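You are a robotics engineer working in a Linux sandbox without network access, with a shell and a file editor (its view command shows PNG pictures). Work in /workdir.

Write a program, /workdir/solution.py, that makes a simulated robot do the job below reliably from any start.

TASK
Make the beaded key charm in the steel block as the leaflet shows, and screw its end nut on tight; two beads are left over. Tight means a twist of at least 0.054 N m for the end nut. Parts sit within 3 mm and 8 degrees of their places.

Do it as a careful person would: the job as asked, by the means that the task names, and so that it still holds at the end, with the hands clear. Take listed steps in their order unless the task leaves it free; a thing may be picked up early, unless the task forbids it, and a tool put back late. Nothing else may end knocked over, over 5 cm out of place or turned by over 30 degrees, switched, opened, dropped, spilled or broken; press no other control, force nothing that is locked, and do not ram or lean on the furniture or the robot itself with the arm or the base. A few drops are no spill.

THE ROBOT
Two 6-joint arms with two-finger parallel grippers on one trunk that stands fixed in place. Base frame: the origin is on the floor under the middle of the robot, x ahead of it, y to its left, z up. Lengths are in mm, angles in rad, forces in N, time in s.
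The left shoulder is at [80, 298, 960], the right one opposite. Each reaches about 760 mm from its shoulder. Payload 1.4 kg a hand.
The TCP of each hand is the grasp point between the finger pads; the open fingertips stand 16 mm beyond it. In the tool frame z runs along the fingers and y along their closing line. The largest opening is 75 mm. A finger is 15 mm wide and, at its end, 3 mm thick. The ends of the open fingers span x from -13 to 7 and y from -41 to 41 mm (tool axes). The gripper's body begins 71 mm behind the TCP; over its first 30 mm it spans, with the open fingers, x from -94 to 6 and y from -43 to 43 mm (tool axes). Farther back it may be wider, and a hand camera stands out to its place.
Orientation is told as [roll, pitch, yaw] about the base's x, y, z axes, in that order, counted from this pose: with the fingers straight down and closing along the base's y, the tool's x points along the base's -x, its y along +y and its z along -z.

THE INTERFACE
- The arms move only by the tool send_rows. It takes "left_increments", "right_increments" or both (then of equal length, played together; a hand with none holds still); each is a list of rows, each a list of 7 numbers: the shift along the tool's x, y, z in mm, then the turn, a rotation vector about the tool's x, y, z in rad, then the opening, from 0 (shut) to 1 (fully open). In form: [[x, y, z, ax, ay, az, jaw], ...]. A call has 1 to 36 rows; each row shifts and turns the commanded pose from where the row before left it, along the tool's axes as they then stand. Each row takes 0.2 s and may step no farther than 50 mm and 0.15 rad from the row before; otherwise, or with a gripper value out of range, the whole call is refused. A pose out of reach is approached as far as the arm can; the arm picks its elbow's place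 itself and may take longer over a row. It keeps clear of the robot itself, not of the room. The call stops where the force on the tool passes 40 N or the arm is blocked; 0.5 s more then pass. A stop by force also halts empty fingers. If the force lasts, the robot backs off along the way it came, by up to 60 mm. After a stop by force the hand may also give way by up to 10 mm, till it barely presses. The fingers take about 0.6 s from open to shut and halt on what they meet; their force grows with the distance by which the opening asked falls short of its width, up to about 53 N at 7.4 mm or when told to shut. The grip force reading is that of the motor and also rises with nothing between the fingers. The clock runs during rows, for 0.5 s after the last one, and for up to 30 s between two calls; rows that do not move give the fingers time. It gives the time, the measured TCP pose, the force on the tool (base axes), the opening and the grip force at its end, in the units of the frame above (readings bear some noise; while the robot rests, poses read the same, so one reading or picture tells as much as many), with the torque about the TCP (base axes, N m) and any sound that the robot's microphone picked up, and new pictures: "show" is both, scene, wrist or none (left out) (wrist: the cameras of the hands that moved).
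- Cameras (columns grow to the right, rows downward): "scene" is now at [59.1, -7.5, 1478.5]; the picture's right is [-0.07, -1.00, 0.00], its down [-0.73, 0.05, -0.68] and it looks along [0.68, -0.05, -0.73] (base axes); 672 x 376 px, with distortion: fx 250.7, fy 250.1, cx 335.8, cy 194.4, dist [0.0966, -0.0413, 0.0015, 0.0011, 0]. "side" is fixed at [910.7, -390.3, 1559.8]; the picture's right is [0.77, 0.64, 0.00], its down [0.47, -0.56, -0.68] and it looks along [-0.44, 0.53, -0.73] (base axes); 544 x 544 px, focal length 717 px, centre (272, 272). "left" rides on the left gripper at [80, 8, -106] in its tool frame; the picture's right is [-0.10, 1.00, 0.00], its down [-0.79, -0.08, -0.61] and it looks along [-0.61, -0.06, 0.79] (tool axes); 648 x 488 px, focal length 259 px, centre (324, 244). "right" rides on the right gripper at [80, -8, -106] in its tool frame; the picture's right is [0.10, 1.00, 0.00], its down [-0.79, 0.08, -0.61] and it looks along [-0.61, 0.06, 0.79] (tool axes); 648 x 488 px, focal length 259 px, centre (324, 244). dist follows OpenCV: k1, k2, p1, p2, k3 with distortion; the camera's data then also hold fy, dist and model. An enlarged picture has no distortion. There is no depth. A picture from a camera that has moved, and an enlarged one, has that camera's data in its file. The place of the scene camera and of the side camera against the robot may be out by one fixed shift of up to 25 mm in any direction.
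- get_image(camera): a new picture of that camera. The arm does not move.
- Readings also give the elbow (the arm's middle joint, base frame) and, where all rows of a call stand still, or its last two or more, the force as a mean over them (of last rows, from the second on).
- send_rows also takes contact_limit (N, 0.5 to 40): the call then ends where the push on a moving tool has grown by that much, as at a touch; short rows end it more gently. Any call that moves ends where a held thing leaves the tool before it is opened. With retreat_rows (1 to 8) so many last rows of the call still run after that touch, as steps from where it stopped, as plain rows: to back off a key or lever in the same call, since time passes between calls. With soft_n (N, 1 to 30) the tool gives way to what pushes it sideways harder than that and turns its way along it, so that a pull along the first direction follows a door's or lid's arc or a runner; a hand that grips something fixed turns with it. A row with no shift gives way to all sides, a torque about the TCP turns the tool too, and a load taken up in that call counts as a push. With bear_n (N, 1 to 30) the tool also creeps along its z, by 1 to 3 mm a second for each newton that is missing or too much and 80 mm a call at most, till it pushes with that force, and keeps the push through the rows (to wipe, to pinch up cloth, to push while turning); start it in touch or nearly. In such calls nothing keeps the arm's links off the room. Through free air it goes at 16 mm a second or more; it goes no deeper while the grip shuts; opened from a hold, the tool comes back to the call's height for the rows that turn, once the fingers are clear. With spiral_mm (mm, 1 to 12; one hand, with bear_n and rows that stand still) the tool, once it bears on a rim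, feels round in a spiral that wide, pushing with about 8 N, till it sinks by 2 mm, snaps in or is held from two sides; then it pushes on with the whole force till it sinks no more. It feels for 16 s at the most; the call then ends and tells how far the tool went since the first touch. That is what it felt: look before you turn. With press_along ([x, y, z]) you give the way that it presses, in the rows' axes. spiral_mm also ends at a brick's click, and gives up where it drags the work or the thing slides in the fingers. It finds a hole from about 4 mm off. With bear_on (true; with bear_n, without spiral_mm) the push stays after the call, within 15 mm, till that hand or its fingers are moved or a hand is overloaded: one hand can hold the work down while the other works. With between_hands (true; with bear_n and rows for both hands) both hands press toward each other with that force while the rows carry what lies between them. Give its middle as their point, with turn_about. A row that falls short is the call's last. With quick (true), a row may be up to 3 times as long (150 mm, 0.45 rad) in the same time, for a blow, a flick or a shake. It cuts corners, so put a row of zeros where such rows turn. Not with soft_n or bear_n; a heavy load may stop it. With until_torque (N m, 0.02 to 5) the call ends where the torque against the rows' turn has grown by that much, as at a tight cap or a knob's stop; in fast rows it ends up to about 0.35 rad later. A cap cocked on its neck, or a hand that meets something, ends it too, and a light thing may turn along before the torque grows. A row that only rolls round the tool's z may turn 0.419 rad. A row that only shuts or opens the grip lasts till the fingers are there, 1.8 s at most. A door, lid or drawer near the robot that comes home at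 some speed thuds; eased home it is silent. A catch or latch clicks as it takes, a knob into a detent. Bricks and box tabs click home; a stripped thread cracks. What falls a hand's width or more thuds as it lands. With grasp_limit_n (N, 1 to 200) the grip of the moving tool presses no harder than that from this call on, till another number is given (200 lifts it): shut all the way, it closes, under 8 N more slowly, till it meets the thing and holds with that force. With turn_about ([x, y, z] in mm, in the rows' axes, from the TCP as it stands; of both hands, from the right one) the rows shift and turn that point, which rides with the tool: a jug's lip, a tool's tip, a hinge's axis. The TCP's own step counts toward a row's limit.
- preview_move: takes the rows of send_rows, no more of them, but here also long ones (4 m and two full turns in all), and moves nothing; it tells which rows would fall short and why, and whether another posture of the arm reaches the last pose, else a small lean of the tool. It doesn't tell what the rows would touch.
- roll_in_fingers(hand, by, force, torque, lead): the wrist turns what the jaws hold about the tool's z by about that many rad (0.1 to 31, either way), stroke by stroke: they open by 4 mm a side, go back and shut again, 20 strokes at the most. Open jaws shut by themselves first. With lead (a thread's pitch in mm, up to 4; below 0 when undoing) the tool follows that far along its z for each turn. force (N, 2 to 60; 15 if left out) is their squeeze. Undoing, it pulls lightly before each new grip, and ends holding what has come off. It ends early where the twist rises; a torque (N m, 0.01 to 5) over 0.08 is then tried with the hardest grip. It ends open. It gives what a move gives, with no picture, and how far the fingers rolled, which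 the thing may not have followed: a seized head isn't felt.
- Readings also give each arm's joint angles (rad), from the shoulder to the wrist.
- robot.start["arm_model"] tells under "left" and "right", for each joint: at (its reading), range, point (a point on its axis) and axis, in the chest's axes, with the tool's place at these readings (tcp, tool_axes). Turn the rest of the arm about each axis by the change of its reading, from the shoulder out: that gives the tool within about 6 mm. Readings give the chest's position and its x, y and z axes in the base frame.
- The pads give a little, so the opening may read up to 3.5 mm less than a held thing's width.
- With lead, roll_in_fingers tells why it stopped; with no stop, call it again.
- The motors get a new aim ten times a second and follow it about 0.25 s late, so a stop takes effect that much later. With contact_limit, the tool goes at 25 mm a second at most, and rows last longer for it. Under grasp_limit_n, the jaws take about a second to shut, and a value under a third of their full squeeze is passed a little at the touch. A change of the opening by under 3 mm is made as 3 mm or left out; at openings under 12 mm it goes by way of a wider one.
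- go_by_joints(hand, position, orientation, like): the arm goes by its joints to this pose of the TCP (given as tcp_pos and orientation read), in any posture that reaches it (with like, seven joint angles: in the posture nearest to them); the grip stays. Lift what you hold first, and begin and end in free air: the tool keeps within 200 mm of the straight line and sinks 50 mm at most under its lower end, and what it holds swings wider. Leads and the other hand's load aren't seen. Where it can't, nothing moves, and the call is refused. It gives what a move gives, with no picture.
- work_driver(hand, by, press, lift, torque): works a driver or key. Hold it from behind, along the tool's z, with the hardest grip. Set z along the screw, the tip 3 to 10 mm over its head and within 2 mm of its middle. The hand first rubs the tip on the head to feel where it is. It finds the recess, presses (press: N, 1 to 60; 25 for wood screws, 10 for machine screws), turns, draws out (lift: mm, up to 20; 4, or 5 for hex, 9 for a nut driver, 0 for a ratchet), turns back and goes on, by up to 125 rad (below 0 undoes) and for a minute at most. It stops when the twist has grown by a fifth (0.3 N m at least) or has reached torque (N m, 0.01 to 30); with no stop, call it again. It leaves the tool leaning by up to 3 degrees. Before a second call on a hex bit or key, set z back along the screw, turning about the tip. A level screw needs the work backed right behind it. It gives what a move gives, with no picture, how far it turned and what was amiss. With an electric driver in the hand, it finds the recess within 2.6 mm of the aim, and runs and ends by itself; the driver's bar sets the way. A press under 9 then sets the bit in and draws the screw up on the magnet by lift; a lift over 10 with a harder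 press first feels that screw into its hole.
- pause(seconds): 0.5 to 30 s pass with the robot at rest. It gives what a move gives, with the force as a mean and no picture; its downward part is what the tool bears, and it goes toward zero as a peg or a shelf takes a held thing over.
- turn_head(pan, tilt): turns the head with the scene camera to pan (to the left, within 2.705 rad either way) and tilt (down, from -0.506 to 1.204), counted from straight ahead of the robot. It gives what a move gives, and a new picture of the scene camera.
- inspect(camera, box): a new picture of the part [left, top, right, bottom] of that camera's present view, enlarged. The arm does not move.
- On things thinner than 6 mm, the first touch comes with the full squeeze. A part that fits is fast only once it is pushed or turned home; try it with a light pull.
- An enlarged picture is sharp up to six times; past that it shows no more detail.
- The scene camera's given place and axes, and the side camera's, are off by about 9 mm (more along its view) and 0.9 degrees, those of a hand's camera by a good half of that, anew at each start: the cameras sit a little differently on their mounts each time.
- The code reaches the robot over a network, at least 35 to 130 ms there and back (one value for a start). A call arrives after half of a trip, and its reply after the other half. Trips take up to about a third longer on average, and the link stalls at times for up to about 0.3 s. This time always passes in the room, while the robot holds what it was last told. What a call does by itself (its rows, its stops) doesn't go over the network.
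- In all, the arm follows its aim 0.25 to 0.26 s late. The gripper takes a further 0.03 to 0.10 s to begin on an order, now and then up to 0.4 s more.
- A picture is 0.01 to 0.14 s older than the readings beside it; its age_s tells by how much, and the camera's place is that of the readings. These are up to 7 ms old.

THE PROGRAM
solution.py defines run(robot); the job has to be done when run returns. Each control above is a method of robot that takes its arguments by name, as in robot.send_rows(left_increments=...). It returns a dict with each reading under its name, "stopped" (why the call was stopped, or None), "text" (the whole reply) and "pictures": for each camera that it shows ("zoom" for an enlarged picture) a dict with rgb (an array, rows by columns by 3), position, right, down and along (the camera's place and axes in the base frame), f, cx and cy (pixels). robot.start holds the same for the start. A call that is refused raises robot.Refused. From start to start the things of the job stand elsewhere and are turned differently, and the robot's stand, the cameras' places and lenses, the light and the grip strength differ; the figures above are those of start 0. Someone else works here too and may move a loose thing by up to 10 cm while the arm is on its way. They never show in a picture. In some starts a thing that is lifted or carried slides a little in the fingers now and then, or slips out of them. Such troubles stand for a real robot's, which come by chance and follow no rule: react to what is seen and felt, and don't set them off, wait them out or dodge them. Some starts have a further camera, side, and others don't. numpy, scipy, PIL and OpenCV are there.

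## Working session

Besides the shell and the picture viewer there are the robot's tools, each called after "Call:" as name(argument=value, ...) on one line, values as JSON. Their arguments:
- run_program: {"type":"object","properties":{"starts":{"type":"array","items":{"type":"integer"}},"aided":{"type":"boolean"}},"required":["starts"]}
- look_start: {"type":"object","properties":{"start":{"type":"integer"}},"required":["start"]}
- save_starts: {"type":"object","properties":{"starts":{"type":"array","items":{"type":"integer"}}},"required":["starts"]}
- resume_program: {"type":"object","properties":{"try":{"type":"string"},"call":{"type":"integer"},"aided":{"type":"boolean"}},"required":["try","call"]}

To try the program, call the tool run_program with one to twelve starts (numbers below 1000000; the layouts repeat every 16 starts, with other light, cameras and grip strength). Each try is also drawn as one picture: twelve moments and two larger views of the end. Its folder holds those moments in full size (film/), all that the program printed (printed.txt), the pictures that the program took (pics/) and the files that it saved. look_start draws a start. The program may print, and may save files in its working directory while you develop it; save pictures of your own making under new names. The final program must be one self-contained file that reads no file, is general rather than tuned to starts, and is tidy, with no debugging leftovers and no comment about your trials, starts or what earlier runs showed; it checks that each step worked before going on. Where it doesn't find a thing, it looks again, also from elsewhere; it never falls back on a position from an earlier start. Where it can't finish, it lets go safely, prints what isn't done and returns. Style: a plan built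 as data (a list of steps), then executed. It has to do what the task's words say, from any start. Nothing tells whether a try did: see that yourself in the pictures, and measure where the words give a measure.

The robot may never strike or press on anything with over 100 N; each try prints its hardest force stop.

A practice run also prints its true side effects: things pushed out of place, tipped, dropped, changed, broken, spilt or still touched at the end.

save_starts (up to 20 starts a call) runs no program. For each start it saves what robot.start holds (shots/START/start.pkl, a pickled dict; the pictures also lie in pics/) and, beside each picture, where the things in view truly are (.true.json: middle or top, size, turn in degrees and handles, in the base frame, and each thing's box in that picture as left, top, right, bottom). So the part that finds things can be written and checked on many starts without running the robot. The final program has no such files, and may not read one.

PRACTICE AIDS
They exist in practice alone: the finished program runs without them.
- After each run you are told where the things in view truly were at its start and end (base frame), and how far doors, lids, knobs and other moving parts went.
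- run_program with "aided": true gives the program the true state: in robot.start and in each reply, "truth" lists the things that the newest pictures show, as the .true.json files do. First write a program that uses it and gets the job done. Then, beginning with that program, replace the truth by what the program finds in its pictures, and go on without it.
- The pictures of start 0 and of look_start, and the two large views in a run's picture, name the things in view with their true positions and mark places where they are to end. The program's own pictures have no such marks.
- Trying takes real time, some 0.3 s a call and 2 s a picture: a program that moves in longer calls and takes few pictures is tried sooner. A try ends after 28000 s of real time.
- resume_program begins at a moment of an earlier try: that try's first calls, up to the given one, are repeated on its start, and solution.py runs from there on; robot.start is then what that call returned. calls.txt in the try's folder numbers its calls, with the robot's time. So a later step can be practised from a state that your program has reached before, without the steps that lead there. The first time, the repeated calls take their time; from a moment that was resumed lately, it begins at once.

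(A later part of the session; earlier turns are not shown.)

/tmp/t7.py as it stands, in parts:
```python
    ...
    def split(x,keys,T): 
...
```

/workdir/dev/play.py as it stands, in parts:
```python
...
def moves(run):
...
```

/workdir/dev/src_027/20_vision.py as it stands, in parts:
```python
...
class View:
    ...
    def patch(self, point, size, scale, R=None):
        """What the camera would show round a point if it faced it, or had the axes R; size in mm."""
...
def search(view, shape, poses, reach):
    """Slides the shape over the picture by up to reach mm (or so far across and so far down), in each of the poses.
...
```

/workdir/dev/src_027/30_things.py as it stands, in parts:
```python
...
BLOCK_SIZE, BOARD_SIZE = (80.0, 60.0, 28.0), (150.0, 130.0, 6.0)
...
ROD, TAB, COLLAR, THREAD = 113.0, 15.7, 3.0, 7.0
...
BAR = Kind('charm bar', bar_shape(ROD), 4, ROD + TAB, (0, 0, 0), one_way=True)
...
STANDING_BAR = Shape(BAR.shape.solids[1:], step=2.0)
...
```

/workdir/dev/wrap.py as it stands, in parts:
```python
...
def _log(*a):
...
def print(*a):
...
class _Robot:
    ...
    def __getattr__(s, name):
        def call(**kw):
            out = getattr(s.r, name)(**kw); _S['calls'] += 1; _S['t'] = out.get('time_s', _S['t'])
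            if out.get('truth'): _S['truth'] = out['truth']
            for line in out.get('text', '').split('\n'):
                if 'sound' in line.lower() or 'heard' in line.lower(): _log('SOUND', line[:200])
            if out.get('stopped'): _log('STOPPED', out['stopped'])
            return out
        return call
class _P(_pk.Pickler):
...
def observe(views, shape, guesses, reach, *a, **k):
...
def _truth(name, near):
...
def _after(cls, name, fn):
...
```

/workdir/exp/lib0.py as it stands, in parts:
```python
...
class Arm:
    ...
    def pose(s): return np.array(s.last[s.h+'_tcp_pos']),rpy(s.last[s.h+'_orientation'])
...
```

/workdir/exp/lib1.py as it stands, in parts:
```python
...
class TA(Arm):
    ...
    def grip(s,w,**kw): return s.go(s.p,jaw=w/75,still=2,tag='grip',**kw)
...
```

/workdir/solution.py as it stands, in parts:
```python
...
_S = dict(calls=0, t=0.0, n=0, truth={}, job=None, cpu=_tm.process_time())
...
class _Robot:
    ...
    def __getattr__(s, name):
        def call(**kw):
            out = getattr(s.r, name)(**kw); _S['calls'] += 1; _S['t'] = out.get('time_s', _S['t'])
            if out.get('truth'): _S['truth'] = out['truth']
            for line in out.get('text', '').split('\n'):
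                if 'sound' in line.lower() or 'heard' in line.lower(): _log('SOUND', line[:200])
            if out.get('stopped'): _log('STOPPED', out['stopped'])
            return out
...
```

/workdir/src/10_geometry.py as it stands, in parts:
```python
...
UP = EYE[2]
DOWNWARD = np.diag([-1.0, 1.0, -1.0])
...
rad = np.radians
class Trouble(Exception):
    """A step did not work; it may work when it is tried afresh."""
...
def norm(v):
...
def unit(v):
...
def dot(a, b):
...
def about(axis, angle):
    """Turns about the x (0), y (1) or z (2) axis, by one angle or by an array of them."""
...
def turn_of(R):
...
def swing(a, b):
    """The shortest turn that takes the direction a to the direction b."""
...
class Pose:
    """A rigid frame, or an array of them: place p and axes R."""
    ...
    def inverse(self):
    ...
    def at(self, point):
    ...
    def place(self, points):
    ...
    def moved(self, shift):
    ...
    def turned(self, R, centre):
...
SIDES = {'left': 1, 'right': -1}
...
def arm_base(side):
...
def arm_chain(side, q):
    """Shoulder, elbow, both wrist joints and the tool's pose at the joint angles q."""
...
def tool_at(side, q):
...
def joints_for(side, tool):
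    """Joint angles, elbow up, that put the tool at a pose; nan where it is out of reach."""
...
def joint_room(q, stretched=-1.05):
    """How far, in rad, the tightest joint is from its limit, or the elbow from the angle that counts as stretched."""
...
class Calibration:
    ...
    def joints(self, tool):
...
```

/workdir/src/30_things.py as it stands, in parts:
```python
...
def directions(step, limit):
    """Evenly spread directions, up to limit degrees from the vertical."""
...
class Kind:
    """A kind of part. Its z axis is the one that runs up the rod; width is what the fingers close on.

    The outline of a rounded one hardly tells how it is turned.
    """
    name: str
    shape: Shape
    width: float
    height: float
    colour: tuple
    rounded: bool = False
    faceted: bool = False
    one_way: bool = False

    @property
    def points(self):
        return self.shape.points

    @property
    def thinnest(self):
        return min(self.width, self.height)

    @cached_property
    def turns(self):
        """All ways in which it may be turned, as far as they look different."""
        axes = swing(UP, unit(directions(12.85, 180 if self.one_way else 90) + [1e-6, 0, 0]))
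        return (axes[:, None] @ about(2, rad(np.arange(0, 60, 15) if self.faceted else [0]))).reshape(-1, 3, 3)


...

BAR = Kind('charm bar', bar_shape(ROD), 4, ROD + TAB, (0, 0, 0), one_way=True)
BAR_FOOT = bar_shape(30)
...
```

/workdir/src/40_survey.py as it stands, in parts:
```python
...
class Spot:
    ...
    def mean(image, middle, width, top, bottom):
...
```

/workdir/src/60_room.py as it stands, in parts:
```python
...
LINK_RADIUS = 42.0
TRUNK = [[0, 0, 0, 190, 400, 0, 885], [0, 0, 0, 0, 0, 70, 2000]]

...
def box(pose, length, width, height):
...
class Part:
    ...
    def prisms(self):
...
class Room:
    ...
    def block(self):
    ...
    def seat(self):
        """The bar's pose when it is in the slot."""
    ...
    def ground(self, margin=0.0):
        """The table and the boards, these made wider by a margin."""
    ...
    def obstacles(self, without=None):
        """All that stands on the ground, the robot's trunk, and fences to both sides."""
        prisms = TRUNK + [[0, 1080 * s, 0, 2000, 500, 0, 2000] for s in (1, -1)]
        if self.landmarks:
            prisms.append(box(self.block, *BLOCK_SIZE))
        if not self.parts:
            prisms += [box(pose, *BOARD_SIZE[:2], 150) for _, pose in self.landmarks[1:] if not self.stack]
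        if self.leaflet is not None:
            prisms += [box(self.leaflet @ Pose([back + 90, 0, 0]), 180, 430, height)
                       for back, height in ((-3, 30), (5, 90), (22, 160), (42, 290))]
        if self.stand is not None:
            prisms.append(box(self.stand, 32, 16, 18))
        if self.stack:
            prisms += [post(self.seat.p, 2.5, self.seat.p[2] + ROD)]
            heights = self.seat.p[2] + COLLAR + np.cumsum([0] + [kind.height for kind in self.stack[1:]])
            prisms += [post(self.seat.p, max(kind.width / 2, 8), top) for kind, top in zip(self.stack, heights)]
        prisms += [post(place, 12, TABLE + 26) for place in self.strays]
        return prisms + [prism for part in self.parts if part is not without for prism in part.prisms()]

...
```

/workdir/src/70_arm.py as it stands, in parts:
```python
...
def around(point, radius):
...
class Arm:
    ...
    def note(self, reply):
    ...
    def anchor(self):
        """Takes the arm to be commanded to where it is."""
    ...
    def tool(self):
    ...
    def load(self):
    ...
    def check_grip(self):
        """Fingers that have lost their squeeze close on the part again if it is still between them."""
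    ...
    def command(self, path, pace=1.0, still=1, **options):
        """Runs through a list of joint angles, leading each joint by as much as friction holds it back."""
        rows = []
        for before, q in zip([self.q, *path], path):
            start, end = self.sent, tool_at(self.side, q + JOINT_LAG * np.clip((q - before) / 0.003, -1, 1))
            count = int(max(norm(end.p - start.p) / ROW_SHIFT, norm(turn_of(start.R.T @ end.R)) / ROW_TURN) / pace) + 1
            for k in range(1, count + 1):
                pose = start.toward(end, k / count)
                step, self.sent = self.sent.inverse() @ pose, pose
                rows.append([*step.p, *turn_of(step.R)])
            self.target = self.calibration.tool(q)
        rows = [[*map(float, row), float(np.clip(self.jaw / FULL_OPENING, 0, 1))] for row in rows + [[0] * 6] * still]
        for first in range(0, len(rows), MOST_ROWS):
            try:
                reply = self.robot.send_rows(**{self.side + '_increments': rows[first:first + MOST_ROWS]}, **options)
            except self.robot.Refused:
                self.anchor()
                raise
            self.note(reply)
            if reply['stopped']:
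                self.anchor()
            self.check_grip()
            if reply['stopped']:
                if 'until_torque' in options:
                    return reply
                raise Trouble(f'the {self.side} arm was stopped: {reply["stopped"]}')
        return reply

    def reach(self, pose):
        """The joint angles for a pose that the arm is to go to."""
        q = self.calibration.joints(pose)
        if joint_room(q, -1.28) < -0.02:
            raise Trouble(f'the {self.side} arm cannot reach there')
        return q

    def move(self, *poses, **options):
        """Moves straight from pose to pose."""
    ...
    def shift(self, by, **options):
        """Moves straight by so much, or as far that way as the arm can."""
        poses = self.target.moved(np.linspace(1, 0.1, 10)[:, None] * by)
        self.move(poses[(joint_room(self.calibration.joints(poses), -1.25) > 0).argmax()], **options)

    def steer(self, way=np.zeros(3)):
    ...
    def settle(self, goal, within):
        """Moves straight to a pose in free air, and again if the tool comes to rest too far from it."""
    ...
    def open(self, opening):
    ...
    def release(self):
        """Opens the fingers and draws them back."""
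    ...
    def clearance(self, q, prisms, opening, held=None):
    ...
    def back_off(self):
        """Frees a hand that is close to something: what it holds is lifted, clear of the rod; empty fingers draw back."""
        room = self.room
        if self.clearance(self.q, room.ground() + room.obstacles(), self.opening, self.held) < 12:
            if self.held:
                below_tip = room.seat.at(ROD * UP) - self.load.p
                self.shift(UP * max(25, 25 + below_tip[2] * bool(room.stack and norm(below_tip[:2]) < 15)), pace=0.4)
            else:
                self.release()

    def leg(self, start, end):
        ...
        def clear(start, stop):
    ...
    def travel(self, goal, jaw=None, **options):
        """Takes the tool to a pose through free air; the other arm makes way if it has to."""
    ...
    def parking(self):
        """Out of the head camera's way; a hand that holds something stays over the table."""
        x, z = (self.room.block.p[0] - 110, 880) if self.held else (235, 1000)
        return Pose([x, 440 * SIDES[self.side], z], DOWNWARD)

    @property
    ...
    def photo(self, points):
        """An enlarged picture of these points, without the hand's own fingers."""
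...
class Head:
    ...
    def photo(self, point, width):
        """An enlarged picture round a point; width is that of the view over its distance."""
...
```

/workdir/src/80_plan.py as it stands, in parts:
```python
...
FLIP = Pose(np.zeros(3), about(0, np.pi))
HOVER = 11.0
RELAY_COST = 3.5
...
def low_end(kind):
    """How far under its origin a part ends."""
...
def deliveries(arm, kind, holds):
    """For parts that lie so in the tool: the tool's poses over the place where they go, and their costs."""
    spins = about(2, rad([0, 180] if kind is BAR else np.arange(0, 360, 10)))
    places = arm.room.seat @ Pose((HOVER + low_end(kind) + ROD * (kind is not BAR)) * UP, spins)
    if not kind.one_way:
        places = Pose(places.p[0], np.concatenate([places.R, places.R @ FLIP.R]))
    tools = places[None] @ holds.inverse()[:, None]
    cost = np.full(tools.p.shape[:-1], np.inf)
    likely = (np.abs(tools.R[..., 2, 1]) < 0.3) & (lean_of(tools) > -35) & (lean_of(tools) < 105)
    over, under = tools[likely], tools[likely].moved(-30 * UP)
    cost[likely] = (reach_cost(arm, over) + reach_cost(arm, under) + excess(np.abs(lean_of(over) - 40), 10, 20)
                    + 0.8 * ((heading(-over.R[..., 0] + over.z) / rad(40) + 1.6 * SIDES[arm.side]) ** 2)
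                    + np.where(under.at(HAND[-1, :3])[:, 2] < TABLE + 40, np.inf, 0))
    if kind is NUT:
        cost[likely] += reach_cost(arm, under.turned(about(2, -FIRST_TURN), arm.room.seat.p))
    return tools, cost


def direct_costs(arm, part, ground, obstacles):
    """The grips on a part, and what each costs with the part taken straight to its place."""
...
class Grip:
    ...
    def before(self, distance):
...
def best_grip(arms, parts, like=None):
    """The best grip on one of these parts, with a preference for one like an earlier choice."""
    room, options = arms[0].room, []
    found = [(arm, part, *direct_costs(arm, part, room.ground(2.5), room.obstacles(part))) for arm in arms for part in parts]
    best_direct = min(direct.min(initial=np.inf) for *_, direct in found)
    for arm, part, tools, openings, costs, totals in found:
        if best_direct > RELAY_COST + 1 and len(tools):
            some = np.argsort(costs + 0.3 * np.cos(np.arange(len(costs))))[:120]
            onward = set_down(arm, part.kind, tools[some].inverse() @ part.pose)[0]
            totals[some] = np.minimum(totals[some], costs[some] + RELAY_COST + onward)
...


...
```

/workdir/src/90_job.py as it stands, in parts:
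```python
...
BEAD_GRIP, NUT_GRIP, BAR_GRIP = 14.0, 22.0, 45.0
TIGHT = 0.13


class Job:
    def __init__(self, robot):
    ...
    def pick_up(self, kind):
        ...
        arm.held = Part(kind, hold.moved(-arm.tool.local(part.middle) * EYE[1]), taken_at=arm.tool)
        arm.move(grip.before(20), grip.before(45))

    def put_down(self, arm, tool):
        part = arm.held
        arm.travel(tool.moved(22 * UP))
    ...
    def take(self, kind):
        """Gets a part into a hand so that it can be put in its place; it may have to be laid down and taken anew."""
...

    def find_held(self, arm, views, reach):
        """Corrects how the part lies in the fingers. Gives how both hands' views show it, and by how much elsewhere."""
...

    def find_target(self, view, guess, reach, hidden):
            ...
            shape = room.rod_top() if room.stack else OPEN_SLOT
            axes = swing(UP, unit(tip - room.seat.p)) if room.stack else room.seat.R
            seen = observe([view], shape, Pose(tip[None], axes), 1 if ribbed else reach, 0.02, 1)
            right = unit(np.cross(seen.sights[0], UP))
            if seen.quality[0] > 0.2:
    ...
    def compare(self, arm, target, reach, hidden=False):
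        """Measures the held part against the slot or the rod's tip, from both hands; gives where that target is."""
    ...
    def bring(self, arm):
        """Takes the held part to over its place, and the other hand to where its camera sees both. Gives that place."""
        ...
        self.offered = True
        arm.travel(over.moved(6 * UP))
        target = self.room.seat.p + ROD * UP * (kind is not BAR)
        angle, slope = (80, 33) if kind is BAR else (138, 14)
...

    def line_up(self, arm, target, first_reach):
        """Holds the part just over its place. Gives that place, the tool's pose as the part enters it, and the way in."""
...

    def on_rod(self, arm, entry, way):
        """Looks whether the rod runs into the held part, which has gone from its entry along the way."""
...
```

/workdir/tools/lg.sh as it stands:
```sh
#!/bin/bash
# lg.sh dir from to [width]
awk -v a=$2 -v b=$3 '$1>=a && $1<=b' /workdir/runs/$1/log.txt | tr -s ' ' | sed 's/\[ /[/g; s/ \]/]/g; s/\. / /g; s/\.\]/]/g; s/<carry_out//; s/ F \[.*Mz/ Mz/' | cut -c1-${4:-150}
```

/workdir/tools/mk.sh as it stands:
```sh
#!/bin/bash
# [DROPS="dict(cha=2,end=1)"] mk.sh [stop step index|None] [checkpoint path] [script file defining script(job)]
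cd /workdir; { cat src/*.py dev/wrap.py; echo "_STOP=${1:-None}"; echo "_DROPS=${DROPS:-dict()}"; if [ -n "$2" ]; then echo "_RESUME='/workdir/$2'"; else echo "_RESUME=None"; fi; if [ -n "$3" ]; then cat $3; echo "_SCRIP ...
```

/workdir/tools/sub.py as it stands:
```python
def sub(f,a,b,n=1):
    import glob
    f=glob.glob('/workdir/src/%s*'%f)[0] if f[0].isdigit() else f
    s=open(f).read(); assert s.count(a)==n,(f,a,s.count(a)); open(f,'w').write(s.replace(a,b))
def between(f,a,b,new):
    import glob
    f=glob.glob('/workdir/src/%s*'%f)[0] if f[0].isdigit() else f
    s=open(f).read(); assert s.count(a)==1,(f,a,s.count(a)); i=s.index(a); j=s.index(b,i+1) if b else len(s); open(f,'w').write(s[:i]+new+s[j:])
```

```bash
cd /workdir; python - <<'E'
import re,glob,numpy as np
for f in sorted(glob.glob('runs/02[4-9]*/log.txt')):
    big=[]
    for l in open(f):
        m=re.search(r'^\s*(\d+).* ([lr]) (\S+) \d+ at \[(.*?)\].*lag \[(.*?)\] \[(.*?)\]',l)
        if m:
            lag=np.array(m.group(5).split(),float)
            if np.linalg.norm(lag)>13 and ('travel' in m.group(3) or 'park' in m.group(3)): big.append((int(m.group(1)),m.group(2),m.group(3)[:20],np.round(np.array(m.group(4).split(),float)).tolist(),np.round(lag).tolist()))
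    print(f,len(big),big[:4])
E
```

```text
runs/024_start0/log.txt 4 [(72, 'r', 'travel<line_up<threa', [495.0, 67.0, 902.0], [-0.0, 0.0, 14.0]), (190, 'r', 'travel<line_up<threa', [494.0, 67.0, 903.0], [1.0, -0.0, 13.0]), (388, 'r', 'travel<line_up<start', [493.0, 69.0, 904.0], [2.0, -2.0, 13.0]), (413, 'r', 'park<tighten<carry_o', [241.0, -440.0, 1014.0], [-6.0, 0.0, -14.0])]
runs/025_start12/log.txt 0 []
runs/025_start2/log.txt 0 []
runs/025_start3/log.txt 0 []
runs/026_start12/log.txt 0 []
runs/026_start2/log.txt 0 []
runs/026_start3/log.txt 0 []
runs/026_start5/log.txt 0 []
runs/027_start18/log.txt 0 []
runs/027_start19/log.txt 0 []
runs/027_start22/log.txt 0 []
runs/027_start31/log.txt 0 []
runs/028_start33/log.txt 1 [(46, 'r', 'travel<bring<insert', [568.0, -66.0, 856.0], [-12.0, 27.0, -3.0])]
runs/028_start36/log.txt 3 [(45, 'r', 'travel<bring<insert', [471.0, -11.0, 856.0], [-7.0, 32.0, 2.0]), (51, 'r', 'park<park<survey', [241.0, -439.0, 988.0], [-6.0, -1.0, 12.0]), (62, 'r', 'park<park<survey', [242.0, -439.0, 988.0], [-7.0, -1.0, 12.0])]
runs/028_start39/log.txt 0 []
runs/028_start42/log.txt 0 []
runs/029_start49/log.txt 5 [(45, 'r', 'travel<bring<insert', [569.0, -72.0, 857.0], [-14.0, 31.0, -2.0]), (58, 'r', 'travel<bring<insert', [549.0, -62.0, 869.0], [1.0, 27.0, -11.0]), (63, 'r', 'park<park<survey', [460.0, -428.0, 852.0], [-13.0, -12.0, 28.0]), (71, 'r', 'travel<put_down<take', [408.0, -234.0, 783.0], [-3.0, -11.0, 11.0])]
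runs/029_start52/log.txt 0 []
runs/029_start55/log.txt 0 []
runs/029_start56/log.txt 0 []
runs/029_start58/log.txt 14 [(45, 'r', 'travel<bring<insert', [463.0, -16.0, 860.0], [-9.0, 32.0, -2.0]), (50, 'r', 'park<park<survey', [352.0, -432.0, 867.0], [-5.0, -8.0, 13.0]), (58, 'r', 'travel<bring<insert', [468.0, -7.0, 859.0], [-15.0, 24.0, -1.0]), (64, 'r', 'park<park<survey', [353.0, -427.0, 858.0], [-7.0, -13.0, 22.0])]
runs/029_start59/log.txt 0 []
runs/029_start61/log.txt 14 [(16, 'l', 'travel<calibrate<new', [272.0, 214.0, 942.0], [8.0, 46.0, 3.0]), (17, 'l', 'park<calibrate<new', [237.0, 407.0, 1008.0], [-2.0, 33.0, -8.0]), (45, 'r', 'travel<bring<insert', [462.0, 94.0, 860.0], [-9.0, 16.0, -3.0]), (46, 'l', 'travel<bring<insert', [395.0, 197.0, 868.0], [10.0, 33.0, 12.0])]
runs/029_start62/log.txt 3 [(47, 'r', 'travel<bring<insert', [571.0, -16.0, 856.0], [-14.0, 31.0, -2.0]), (61, 'r', 'travel<bring<insert', [554.0, 35.0, 881.0], [-2.0, -14.0, -19.0]), (150, 'l', 'park<park<survey', [224.0, 432.0, 1000.0], [11.0, 8.0, -0.0])]
```

```bash
cd /workdir; python - <<'E'
s=open('runs/029_start61/solution.py').read()
s=s.replace("if out.get('truth'): _S['truth'] = out['truth']","if out.get('truth'): _S['truth'] = out['truth']\n            _bi.print(_S['calls'], name, out['text'][:700], {k:v for k,v in out.items() if k not in ('text','pictures','truth') and not k.startswith(('left','right','chest'))}, file=open('texts.txt','a'))\n            if _S['calls']==17: raise SystemExit")
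open('solution.py','w').write(s)
E
tail -5 solution.py
```

```text
    finally: _log('END cpu %.0f' % (_tm.process_time() - _S['cpu']))
_STOP=None
_DROPS=dict(cha=1,bra=1,red=1,whi=1,end=1)
_RESUME=None
_SCRIPT=None
```

Call:
run_program(starts=[61], aided=true)

```text
start 61: the program ran to its end; ended at 25 s after 17 calls; force stops 0; side effects: none; picture: runs/030_start61/film.png
truly, at the start (base frame, mm): charm bar middle [477.0, -22.0, 810.0], turned -90.0 degrees; brass spacer bead middle [520.0, 330.0, 751.0], turned -72.0 degrees; round birch bead middle [459.0, 312.0, 755.0], turned -112.0 degrees; teal faceted bead middle [387.0, 9.0, 754.0], turned -91.0 degrees; white disc bead middle [440.0, 221.0, 750.0], turned -152.0 degrees; round red bead middle [534.0, 416.0, 748.0], turned 45.0 degrees; walnut barrel bead middle [405.0, 396.0, 748.0], turned 174.0 degrees; brass spacer bead middle [396.0, -151.0, 745.0], turned 172.0 degrees; end nut middle [514.0, -142.0, 747.0], turned 154.0 degrees; yellow faceted bead middle [412.0, -64.0, 753.0], turned -90.0 degrees; bar board middle [442.0, -62.0, 748.0], turned -90.0 degrees; bead board middle [457.0, 301.0, 743.0], turned -92.0 degrees
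truly, at the end (base frame, mm): charm bar middle [477.0, -22.0, 810.0], turned -90.0 degrees; brass spacer bead middle [520.0, 330.0, 751.0], turned -72.0 degrees; round birch bead middle [459.0, 312.0, 755.0], turned -112.0 degrees; teal faceted bead middle [387.0, 9.0, 754.0], turned -91.0 degrees; white disc bead middle [440.0, 221.0, 750.0], turned -152.0 degrees; round red bead middle [534.0, 416.0, 748.0], turned 45.0 degrees; walnut barrel bead middle [405.0, 396.0, 748.0], turned 174.0 degrees; brass spacer bead middle [396.0, -151.0, 745.0], turned 172.0 degrees; end nut middle [514.0, -142.0, 747.0], turned 154.0 degrees; bead board middle [457.0, 301.0, 743.0], turned -92.0 degrees; round blue bead middle [492.0, 248.0, 754.0], turned -92.0 degrees; slotted steel block middle [462.0, 118.0, 754.0], turned -90.0 degrees
[2] measure the robot against the block and the boards: the right arm was stopped: stopped in row 4 (right hand): the arm was blocked; the commanded pose is now the measured one
```

```bash
cd /workdir; grep -A12 "^16 send" runs/030_start61/texts.txt | cut -c1-900; grep -A3 "^15 send" runs/030_start61/texts.txt | cut -c1-500; tail -4 runs/030_start61/log.txt | cut -c1-200
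```

```text
16 send_rows time_s: 22.0
left_tcp_pos: [273.8, 217.6, 942.9]
left_orientation: [-0.176, -0.742, -0.115]
left_force: [-0.1, -1.4, 0.5]
left_moment: [0.01, -0.02, 0.04]
left_opening: 74.9
left_finger_force: 0.0
left_joint angles: [0.309, -0.731, 0.0, 2.58, 0.538, 1.527, 0.143]
left_elbow: [-88.9, 348.1, 1155.9]
left hand out of reach, approached as far as the arm can: row 7 (row 7: the arm would meet the robot's body; short by 14.0 mm and 0.035 rad)
right_tcp_pos: [249.7, -432.6, 993.3]
right_orientation: [-0.005, 0.005, 0.005]
right_force: [0.2, 0.3, -0.6]
15 send_rows time_s: 20.0
left_tcp_pos: [239.4, 140.1, 946.6]
left_orientation: [0.0, -0.789, -0.346]
left_force: [-0.4, -1.3, 0.7]
  15    20     l travel<calibrate<new 12 at [239.4 140.1 946.6] yl -20 45 lag [ 0.6 -0.1 -1.6] [ 0.1  0.2 -0.2] o 74.9 0 F [-0.4 -1.3  0.7] Mz 0.00
  16    22     l travel<calibrate<new 9 at [273.8 217.6 942.9] yl -14 43 lag [ 6.2 42.4  2.1] [-3.7 -2.3  3.2] o 74.9 0 F [-0.1 -1.4  0.5] Mz 0.04
  17    25     l park<calibrate<new 8 at [273.8 217.6 942.9] yl -14 43 lag [-38.8 222.4  57.1] [12.1 41.8 10. ] o 74.9 0
  17    25 END cpu 2
```

```bash
cd /workdir; cat > /tmp/a.py <<'E'
exec(open('dev/lab.py').read())
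import glob,pickle
rows=[]
for f in sorted(glob.glob('runs/0[23]*/moves.pkl')):
    fh=open(f,'rb')
    while True:
        try: r=pickle.load(fh)
        except EOFError: break
        side,names,q0,path,sent,q=r[:6]
        if len(path)==0: continue
        for qq in np.atleast_2d(path):
            if qq.shape!=(6,): continue
            (sh,el,wr,fl),t=arm_chain(side,qq)
            b=arm_base(side)
            rows.append((norm(wr-b),norm(fl-b),norm(t.at([-44,0,-100])-b),norm(t.at([86,0,-117])-b),*qq,norm(tool_at(side,q).p-tool_at(side,path[-1]).p),f[5:17],side,names[1]))
rows.sort(key=lambda r:r[1])
for r in rows[:25]: print(np.round(r[:4]),np.round(r[4:10],2),'%.0f'%r[10],*r[11:])
q=joints_for('left',Pose([273.8, 217.6, 942.9],about(2,-.115)@about(1,-.742)@about(0,-.176)@DOWNWARD)); print(q)
(sh,el,wr,fl),t=arm_chain('left',q); b=arm_base('left'); print(sh,el,wr,fl,norm(wr-b),norm(fl-b),t.at([-44,0,-100]),t.at([-94,0,-70]))
E
python /tmp/a.py
```

```text
[201. 189. 202.  80.] [ 0.02 -0.79  1.04 -1.04 -0.28 -0.02] 47 029_start61/ left calibrate
[201. 189. 202.  80.] [ 0.02 -0.79  1.04 -1.04 -0.28 -0.02] 43 030_start61/ left calibrate
[204. 192. 204.  82.] [-0.08 -0.77  1.03 -1.04 -0.2   0.03] 47 029_start61/ left calibrate
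[204. 192. 204.  82.] [-0.08 -0.77  1.03 -1.04 -0.2   0.03] 43 030_start61/ left calibrate
[206. 194. 206.  84.] [-0.19 -0.75  1.02 -1.03 -0.13  0.08] 47 029_start61/ left calibrate
[206. 194. 206.  84.] [-0.19 -0.75  1.02 -1.04 -0.13  0.08] 43 030_start61/ left calibrate
[209. 196. 208.  87.] [-0.3  -0.74  1.01 -1.03 -0.05  0.13] 47 029_start61/ left calibrate
[209. 197. 209.  88.] [-0.29 -0.73  1.01 -1.03 -0.05  0.13] 43 030_start61/ left calibrate
[204. 197. 214. 102.] [-0.66 -0.74  1.04 -1.12 -0.04  0.22] 2 029_start56/ left calibrate
[204. 197. 215. 106.] [-0.39 -0.73  1.04 -1.12  0.02  0.27] 2 029_start58/ left calibrate
[237. 198. 190. 175.] [-0.93 -0.58  0.9  -0.63  0.77  1.39] 1 029_start56/ left calibrate
[237. 198. 190. 175.] [-0.93 -0.58  0.9  -0.63  0.77  1.39] 1 028_start36/ left calibrate
[211. 199. 211.  91.] [-0.4  -0.72  1.01 -1.03  0.03  0.19] 47 029_start61/ left calibrate
[211. 199. 211.  92.] [-0.4  -0.72  1.01 -1.03  0.02  0.18] 43 030_start61/ left calibrate
[238. 200. 192. 169.] [-0.87 -0.57  0.9  -0.66  0.69  1.29] 1 029_start56/ left calibrate
[214. 201. 213.  96.] [-0.51 -0.7   1.   -1.03  0.1   0.24] 47 029_start61/ left calibrate
[214. 202. 213.  96.] [-0.51 -0.7   1.   -1.03  0.1   0.23] 43 030_start61/ left calibrate
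[238. 202. 194. 162.] [-0.81 -0.56  0.9  -0.68  0.61  1.18] 1 029_start56/ left calibrate
[210. 203. 219. 100.] [-0.56 -0.7   1.01 -1.11 -0.11  0.13] 2 029_start56/ left calibrate
[216. 204. 215. 101.] [-0.62 -0.69  0.99 -1.03  0.18  0.29] 47 029_start61/ left calibrate
[216. 204. 215. 102.] [-0.61 -0.68  0.99 -1.03  0.17  0.28] 43 030_start61/ left calibrate
[239. 204. 197. 155.] [-0.74 -0.55  0.9  -0.71  0.53  1.08] 1 029_start56/ left calibrate
[211. 205. 222. 114.] [-0.48 -0.69  1.01 -1.12  0.08  0.31] 2 029_start58/ left calibrate
[218. 206. 217. 107.] [-0.72 -0.67  0.98 -1.03  0.25  0.34] 47 029_start61/ left calibrate
[219. 207. 218. 107.] [-0.72 -0.67  0.98 -1.03  0.25  0.33] 43 030_start61/ left calibrate
[-0.31 -0.73  1.01 -1.03 -0.04  0.14]
[ 79.05 293.92 960.  ] [ -89.14  347.59 1156.28] [ 151.    270.96 1147.08] [ 199.45  255.5  1093.32] 210.05271576240207 197.9919948512397 [ 241.94  238.91 1045.21] [ 297.77  227.17 1057.22]
```

```bash
cd /workdir; grep -A22 "^16 send" runs/030_start61/texts.txt | tail -10 | cut -c1-900; python - <<'E'
import pickle,glob,numpy as np
for f in sorted(glob.glob('shots/*/start.pkl'),key=lambda f:int(f.split('/')[1])):
    s=pickle.load(open(f,'rb'))
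    print(f.split('/')[1], s['left_tcp_pos'], s['right_tcp_pos'], s['left_orientation'], s.get('head pan, tilt'))
E
```

```text
right_moment: [0.0, 0.01, 0.03]
right_opening: 74.9
right_finger_force: 0.1
right_joint angles: [-0.511, -0.01, 0.0, 1.784, 1.37, 1.578, -0.517]
right {'stopped': None, 'time_s': 22.0, 'head pan, tilt': [0.0, 1.002], 'stops so far': 1}
17 send_rows time_s: 24.6
left_tcp_pos: [237.8, 407.5, 1009.0]
left_orientation: [0.054, 0.042, -0.04]
left_force: [-0.8, -1.0, -1.6]
left_moment: [0.04, 0.01, 0.05]
0 [355.9, 262.4, 964.3] [291.4, -413.8, 1001.3] [0.009, -0.022, 0.001] [-0.072, 0.822]
1 [258.7, 468.0, 963.9] [266.8, -460.4, 1015.3] [0.014, 0.004, 0.001] [-0.288, 0.812]
2 [344.6, 191.6, 965.4] [274.9, -442.3, 963.0] [-0.007, 0.0, 0.0] [0.002, 0.958]
3 [263.1, 460.5, 1003.3] [304.2, -129.9, 965.0] [0.021, -0.002, 0.002] [0.051, 1.052]
4 [246.2, 483.0, 995.2] [274.8, -443.1, 964.0] [0.021, 0.002, 0.002] [-0.01, 0.967]
5 [217.6, 507.6, 964.1] [295.9, -411.9, 999.5] [0.015, 0.01, 0.002] [0.166, 1.033]
6 [321.7, 225.2, 965.1] [281.9, -436.1, 996.0] [0.012, 0.019, -0.001] [-0.086, 1.012]
7 [266.8, 459.5, 962.4] [298.5, -149.8, 964.7] [0.017, 0.005, 0.003] [-0.185, 1.002]
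8 [315.8, 235.8, 965.0] [271.9, -18.4, 965.1] [-0.005, 0.002, 0.0] [0.112, 1.051]
9 [282.5, 179.1, 1029.6] [283.8, -428.9, 962.0] [-0.007, -0.007, -0.002] [0.36, 0.829]
10 [326.2, 222.0, 989.1] [281.6, -431.1, 963.2] [-0.005, 0.002, 0.002] [0.105, 0.986]
11 [284.8, 270.3, 1027.5] [299.3, -397.7, 962.2] [-0.007, 0.014, 0.002] [0.545, 0.908]
12 [232.0, 498.7, 1020.7] [286.8, -425.0, 964.1] [0.026, -0.004, -0.002] [0.131, 1.077]
13 [350.4, 291.1, 963.6] [299.9, -395.5, 962.4] [0.005, -0.002, 0.0] [0.201, 0.986]
14 [247.4, 478.3, 998.3] [274.7, -448.0, 965.5] [0.007, 0.005, -0.012] [-0.089, 0.953]
15 [319.3, 95.6, 965.4] [297.4, -151.7, 1030.0] [-0.005, 0.002, -0.001] [0.033, 1.051]
```

```bash
cd /workdir; tools/lg.sh 029_start62 462 475 230; tools/lg.sh 029_start62 503 510 230
```

```text
 462 682 l close<pick_up<take 0 at [481.9 257.1 764.8] yl 26 30 lag [-0.1 0.9 1.5] [0.2 -0 0.3] o 15.0 11 Mz 0.01
 463 683 l pick_up<take 2 at [481.5 258.2 812.1] yl 27 30 lag [0.3 -0.2 -1.5] [0.2 -0.1 0.2] o 15.0 10 Mz 0.04
 463 683 CHECKPOINT holding
 464 687 l travel<bring<insert 14 at [555.4 27.7 914.4] yl -58 30 lag [1.1 -1 1.5] [-0 -0.2 -0.1] o 15.0 10 Mz 0.09
 465 691 r travel<bring<insert 14 at [551.6 -83.8 936.7] yl 90 60 lag [1.3 -0.1 -3] [-0.2 0.2 0] o 38.5 0 Mz -0.02
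 467 691 obs find_held q [61 48] shift [0.1 0.1 -2.2] [2.9 -1.2 -3.3] z [2.1 0.7 100]
 467 691 obs find_target q [62] shift [0 0.2 -0.3] z [-0.6 1.3 100]
 467 691 obs find_target q [75] shift [-0.1 -1.1 0.6] z [-0.1 0.5 100]
 467 691 heights [883.1 882.8]
 467 691 hold [-0.7 -0 13] [-50.1 1.7 -86.5] target [3.4 -1.8 115] load [-3.6 1.3 20.5] yaw -168.1 apart 131
 468 692 l settle<line_up 1 at [560.6 25.9 912.6] yl -58 29 lag [-0.9 -0 -0.6] [0.4 0.5 0] o 15.0 10 Mz -0.03
 470 692 obs find_held q [60 40] shift [-0.8 1.5 0.8] [-1 0.8 -3.2] z [2.2 -1.2 100]
 470 692 NO THREAD
 470 692 PRINT thread the walnut barrel bead: the rod is not made out from both hands
 471 694 STOPPED stopped in row 3 (left hand): the force on the tool passed its limit at 40 N (the readings are from after the stop); the commanded pose is now the measured one
 471 694 l shift<back_off 1 at [551.3 30.7 916.1] yl -59 26 lag [0 0 0] [0 0 0] o 15.0 10
 471 694 PRINT thread the walnut barrel bead: the left arm was stopped: stopped in row 3 (left hand): the force on the tool passed its limit at 40 N (the readings are from after the stop); the commanded pose is now the measured on
 472 698 r park<park<survey 17 at [233.3 -437.5 1003.1] yl -0 0 lag [1.7 -2.5 -3.1] [0.3 0.4 0.1] o 38.5 0 Mz 0.03
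 473 702 l park<park<survey 15 at [449.9 445.7 885.6] yl 1 -0 lag [-0.7 -5.7 -5.6] [-1.5 -0.4 0.2] o 15.0 10 Mz 0.00
 503 744 l settle<line_up 1 at [568 24.8 916.7] yl -90 53 lag [-2.4 2.1 -4.6] [0.4 1.3 0.1] o 15.0 9 Mz -0.05
 504 744 l settle<line_up 1 at [564.8 27.5 909.4] yl -90 53 lag [0.8 -0.7 2.7] [-0 -0.2 0] o 15.0 9 Mz 0.01
 505 745 l settle<line_up 1 at [564.8 27 909.5] yl -90 53 lag [0.7 -0.2 2.6] [-0 -0.2 0] o 15.0 9 Mz 0.00
 506 746 l settle<line_up 1 at [566.6 26.4 915] yl -90 53 lag [-1 0.4 -2.9] [0.1 0.4 0.1] o 15.0 9 Mz 0.02
 508 746 obs find_held q [76 40] shift [0.2 -0.7 0.1] [-7.2 -1.2 -1.7] z [3.9 0.8 99.9]
 508 746 obs find_target q [17] shift [-1 0.5 0.7] z [7.9 -1.7 99.7]
 508 746 PRINT thread the walnut barrel bead: the rod is not made out from both hands
 509 751 r park<park<survey 18 at [235.5 -440.4 1001.3] yl 0 0 lag [-0.5 0.4 -1.3] [0.2 0.4 -0.3] o 38.5 0 Mz 0.10
 510 755 l park<park<survey 17 at [447.8 439.4 880.4] yl -0 -1 lag [1.5 0.6 -0.4] [0.3 -0.6 0.2] o 15.0 9 Mz -0.01
```

```bash
cd /workdir
python - <<'E'
exec(open('tools/sub.py').read())
# things
sub('30',"""    The outline of a rounded one hardly tells how it is turned.
""","""    The outline of a rounded one hardly tells how it is turned. slack is how far it can slide down in the fingers.
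""")
sub('30',"""    one_way: bool = False

    @property
    def points""","""    one_way: bool = False
    slack: float = 0.0

    @property
    def points""")
sub('30',"(0, 0, 0), one_way=True)","(0, 0, 0), one_way=True, slack=65)")
# room
sub('60',"TRUNK = [[0, 0, 0, 190, 400, 0, 885], [0, 0, 0, 0, 0, 70, 2000]]",
 "# The robot's trunk, shoulders and neck as prisms, and how far to each side of the block the table is clear.\nTRUNK = [[0, 0, 0, 190, 400, 0, 885], [40, 0, 0, 20, 300, 75, 1040], [0, 0, 0, 0, 0, 70, 2000]]\nCLEAR_WIDTH = 585.0")
sub('60',"""        prisms = TRUNK + [[0, 1080 * s, 0, 2000, 500, 0, 2000] for s in (1, -1)]
        if self.landmarks:
            prisms.append(box(self.block, *BLOCK_SIZE))
""","""        prisms = list(TRUNK)
        if self.landmarks:
            prisms += [[0, self.block.p[1] + (CLEAR_WIDTH + 500) * s, 0, 2000, 500, 0, 2000] for s in (1, -1)]
            prisms.append(box(self.block, *BLOCK_SIZE))
""")
# arm
sub('70',"""            self.note(reply)
            if reply['stopped']:
                self.anchor()
            self.check_grip()
            if reply['stopped']:
                if 'until_torque' in options:
                    return reply
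                raise Trouble(f'the {self.side} arm was stopped: {reply["stopped"]}')
""","""            self.note(reply)
            stopped = reply['stopped'] or 'out of reach' in reply['text'] and 'it fell short'
            if stopped:
                self.anchor()
            self.check_grip()
            if reply['stopped'] and 'until_torque' in options:
                break
            if stopped:
                raise Trouble(f'the {self.side} arm did not get there: {stopped}')
""")
sub('70',"if joint_room(q, -1.28) < -0.02:","if joint_room(q, -1.15) < -0.02:")
sub('70',"""        poses = self.target.moved(np.linspace(1, 0.1, 10)[:, None] * by)
        self.move(poses[(joint_room(self.calibration.joints(poses), -1.25) > 0).argmax()], **options)
""","""        poses = self.target.moved(np.linspace(1, 0.1, 19)[:, None] * by)
        poses = poses[joint_room(self.calibration.joints(poses), -1.1) > 0]
        if len(poses):
            self.move(poses[0], **options)
""")
sub('70',"""        if self.clearance(self.q, room.ground() + room.obstacles(), self.opening, self.held) < 12:
            if self.held:
                below_tip = room.seat.at(ROD * UP) - self.load.p
                self.shift(UP * max(25, 25 + below_tip[2] * bool(room.stack and norm(below_tip[:2]) < 15)), pace=0.4)
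            else:
                self.release()
""","""        clearance = self.clearance(self.q, room.ground() + room.obstacles(), self.opening, self.held)
        if self.held and clearance < 12 + self.held.kind.slack:
            to_tip = room.seat.at(ROD * UP) - self.load.p
            threaded = max(to_tip[2], 0) if room.stack and norm(to_tip[:2]) < 15 else 0
            self.shift(UP * (25 + threaded + self.held.kind.slack), pace=0.4)
        elif clearance < 12:
            self.release()
""")
sub('70',"""        x, z = (self.room.block.p[0] - 110, 880) if self.held else (235, 1000)
        return Pose([x, 440 * SIDES[self.side], z], DOWNWARD)
""","""        room, sign = self.room, SIDES[self.side]
        x, z = (room.block.p[0] - 110, 880 + self.held.kind.slack) if self.held else (235, 1000)
        y = min(440, sign * room.block.p[1] + CLEAR_WIDTH - 110) if room.landmarks else 350
        return Pose([x, sign * y, z], DOWNWARD)
""")
# plan
sub('80',"HOVER = 11.0","HOVER = 17.0")
sub('80',"(HOVER + low_end(kind) + ROD * (kind is not BAR)) * UP","(HOVER + kind.slack + low_end(kind) + ROD * (kind is not BAR)) * UP")
sub('80',"tools[likely].moved(-30 * UP)","tools[likely].moved(-(36 + kind.slack) * UP)")
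sub('80',"direct_costs(arm, part, room.ground(2.5), room.obstacles(part))","direct_costs(arm, part, room.ground(2.5) + room.block_under(part), room.obstacles(part))")
E
grep -n "def obstacles" -A22 src/60_room.py
```

```text
168:    def obstacles(self, without=None):
169-        """All that stands on the ground, the robot's trunk, and fences to both sides."""
170-        prisms = list(TRUNK)
171-        if self.landmarks:
172-            prisms += [[0, self.block.p[1] + (CLEAR_WIDTH + 500) * s, 0, 2000, 500, 0, 2000] for s in (1, -1)]
173-            prisms.append(box(self.block, *BLOCK_SIZE))
174-        if not self.parts:
175-            prisms += [box(pose, *BOARD_SIZE[:2], 150) for _, pose in self.landmarks[1:] if not self.stack]
176-        if self.leaflet is not None:
177-            prisms += [box(self.leaflet @ Pose([back + 90, 0, 0]), 180, 430, height)
178-                       for back, height in ((-3, 30), (5, 90), (22, 160), (42, 290))]
179-        if self.stand is not None:
180-            prisms.append(box(self.stand, 32, 16, 18))
181-        if self.stack:
182-            prisms += [post(self.seat.p, 2.5, self.seat.p[2] + ROD)]
183-            heights = self.seat.p[2] + COLLAR + np.cumsum([0] + [kind.height for kind in self.stack[1:]])
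184-            prisms += [post(self.seat.p, max(kind.width / 2, 8), top) for kind, top in zip(self.stack, heights)]
185-        prisms += [post(place, 12, TABLE + 26) for place in self.strays]
186-        return prisms + [prism for part in self.parts if part is not without for prism in part.prisms()]
187-
188-    def rod_top(self):
189-        """The upper end of the rod with the beads that are near it; its origin is the rod's tip."""
190-        solids, low = [], COLLAR - ROD
```

```bash
cd /workdir; python - <<'E'
exec(open('tools/sub.py').read())
sub('80',"""    found = [(arm, part, *direct_costs(arm, part, room.ground(2.5) + room.block_under(part), room.obstacles(part))) for arm in arms for part in parts]
""","""    ground = room.ground(2.5) + [box(room.block, *BLOCK_SIZE)]
    found = [(arm, part, *direct_costs(arm, part, ground, room.obstacles(part))) for arm in arms for part in parts]
""")
sub('90',"""        arm.move(grip.before(20), grip.before(45))
""","""        arm.move(grip.before(20), grip.before(45))
        if kind.slack:
            arm.shift(kind.slack * UP)
""")
sub('90',"""    def find_held(self, arm, views, reach):""","""    def find_slide(self, arm):
        \"\"\"Sees how far the held bar has slid down in the fingers, and takes note of that.\"\"\"
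        slides = np.arange(0.0, BAR.slack + 1, 2)
        guesses = arm.load @ Pose(-slides[:, None] * UP)
        view = arm.photo(np.concatenate([around(guesses.p[0], 25), around(guesses.p[-1], 25)]))
        best = search(view.patch(guesses.p.mean(0), 130, 2.5), STANDING_BAR, guesses, (4, 1))[0].argmax()
        arm.held.pose = arm.tool.inverse() @ guesses[best]
        return slides[best]

    def find_held(self, arm, views, reach):""")
sub('90',"""            axes = swing(UP, unit(tip - room.seat.p)) if room.stack else room.seat.R
            seen = observe([view], shape, Pose(tip[None], axes), 1 if ribbed else reach, 0.02, 1)
""","""            axes = swing(UP, directions(2, 4)) if room.stack else room.seat.R[None]
            seen = observe([view], shape, Pose(tip, axes), 1 if ribbed else reach, 0.02, 1)
""")
sub('90',"""        arm.travel(over.moved(6 * UP))
""","""        arm.travel(over)
        if kind.slack:
            arm.shift((self.find_slide(arm) - kind.slack) * UP)
""")
between('90',"    def line_up(","    def on_rod(",'''    def line_up(self, arm, target, reach):
        """Holds the part just over its place. Gives that place, the tool's pose as the part enters it, and the way in."""
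        kind, seat = arm.held.kind, self.room.seat
        for _ in range(8):
            try:
                target, reach = self.compare(arm, target, reach), NEAR
            except Trouble:
                if reach == FAR:
                    raise
                arm.shift(8 * UP)
                reach = FAR
                continue
            way = -UP if kind is BAR else unit(seat.p - target)
            axes = swing(arm.load.z, -way) @ arm.load.R
            if kind is BAR:
                axes = seat.R @ about(2, np.pi * (dot(axes[:, 0], seat.R[:, 0]) < 0))
            entry = Pose(target - low_end(kind) * way, axes) @ arm.held.pose.inverse()
            off, askew = entry.p - arm.tool.p, norm(turn_of(entry.R @ arm.tool.R.T))
            if askew > rad(40):
                raise Trouble(f'the {kind.name} lies wrongly in the fingers')
            if norm(np.cross(off, way)) < 3 and dot(off, way) < 14 and askew < rad(4):
                return target, entry, way
            arm.settle(entry.moved(-9 * way), 1.8)
        raise Trouble(f'the {kind.name} cannot be lined up')

    def insert(self, kind, push):
        """Takes a part and lines it up until push, which tells whether it has gone in, succeeds. Gives the arm."""
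        arm = self.take(kind)
        target = self.bring(arm)
        for reach in (FAR, NEAR, NEAR):
            target, entry, way = self.line_up(arm, target, reach)
            if push(arm, entry, way):
                return arm
            arm.move(entry.moved(-9 * way), pace=0.4)
        raise Trouble(f'the {kind.name} does not go in its place')

''')
sub('90',"TIGHT = 0.13\n","TIGHT = 0.13\n# How far from where it is expected a held part or its place is sought.\nNEAR, FAR = 6.5, 12.0\n")
E
cat >> dev/wrap.py <<'E'
_after(Job, 'find_slide', lambda out, job, arm: _log('  slide', out, _truth(BAR.name, arm.load.at(48.5 * UP))))
E
python - <<'E'
s=open('/workdir/dev/wrap.py').read()
s=s.replace("            if out.get('stopped'): _log('STOPPED', out['stopped'])","            if out.get('stopped'): _log('STOPPED', out['stopped'])\n            if 'out of reach' in out.get('text', ''): _log('SHORT', [l for l in out['text'].split('\\n') if 'out of reach' in l])")
open('/workdir/dev/wrap.py','w').write(s)
E
DROPS="dict(cha=1,bra=1,red=1,whi=1,end=1)" tools/mk.sh
```

```text
(no output)
```

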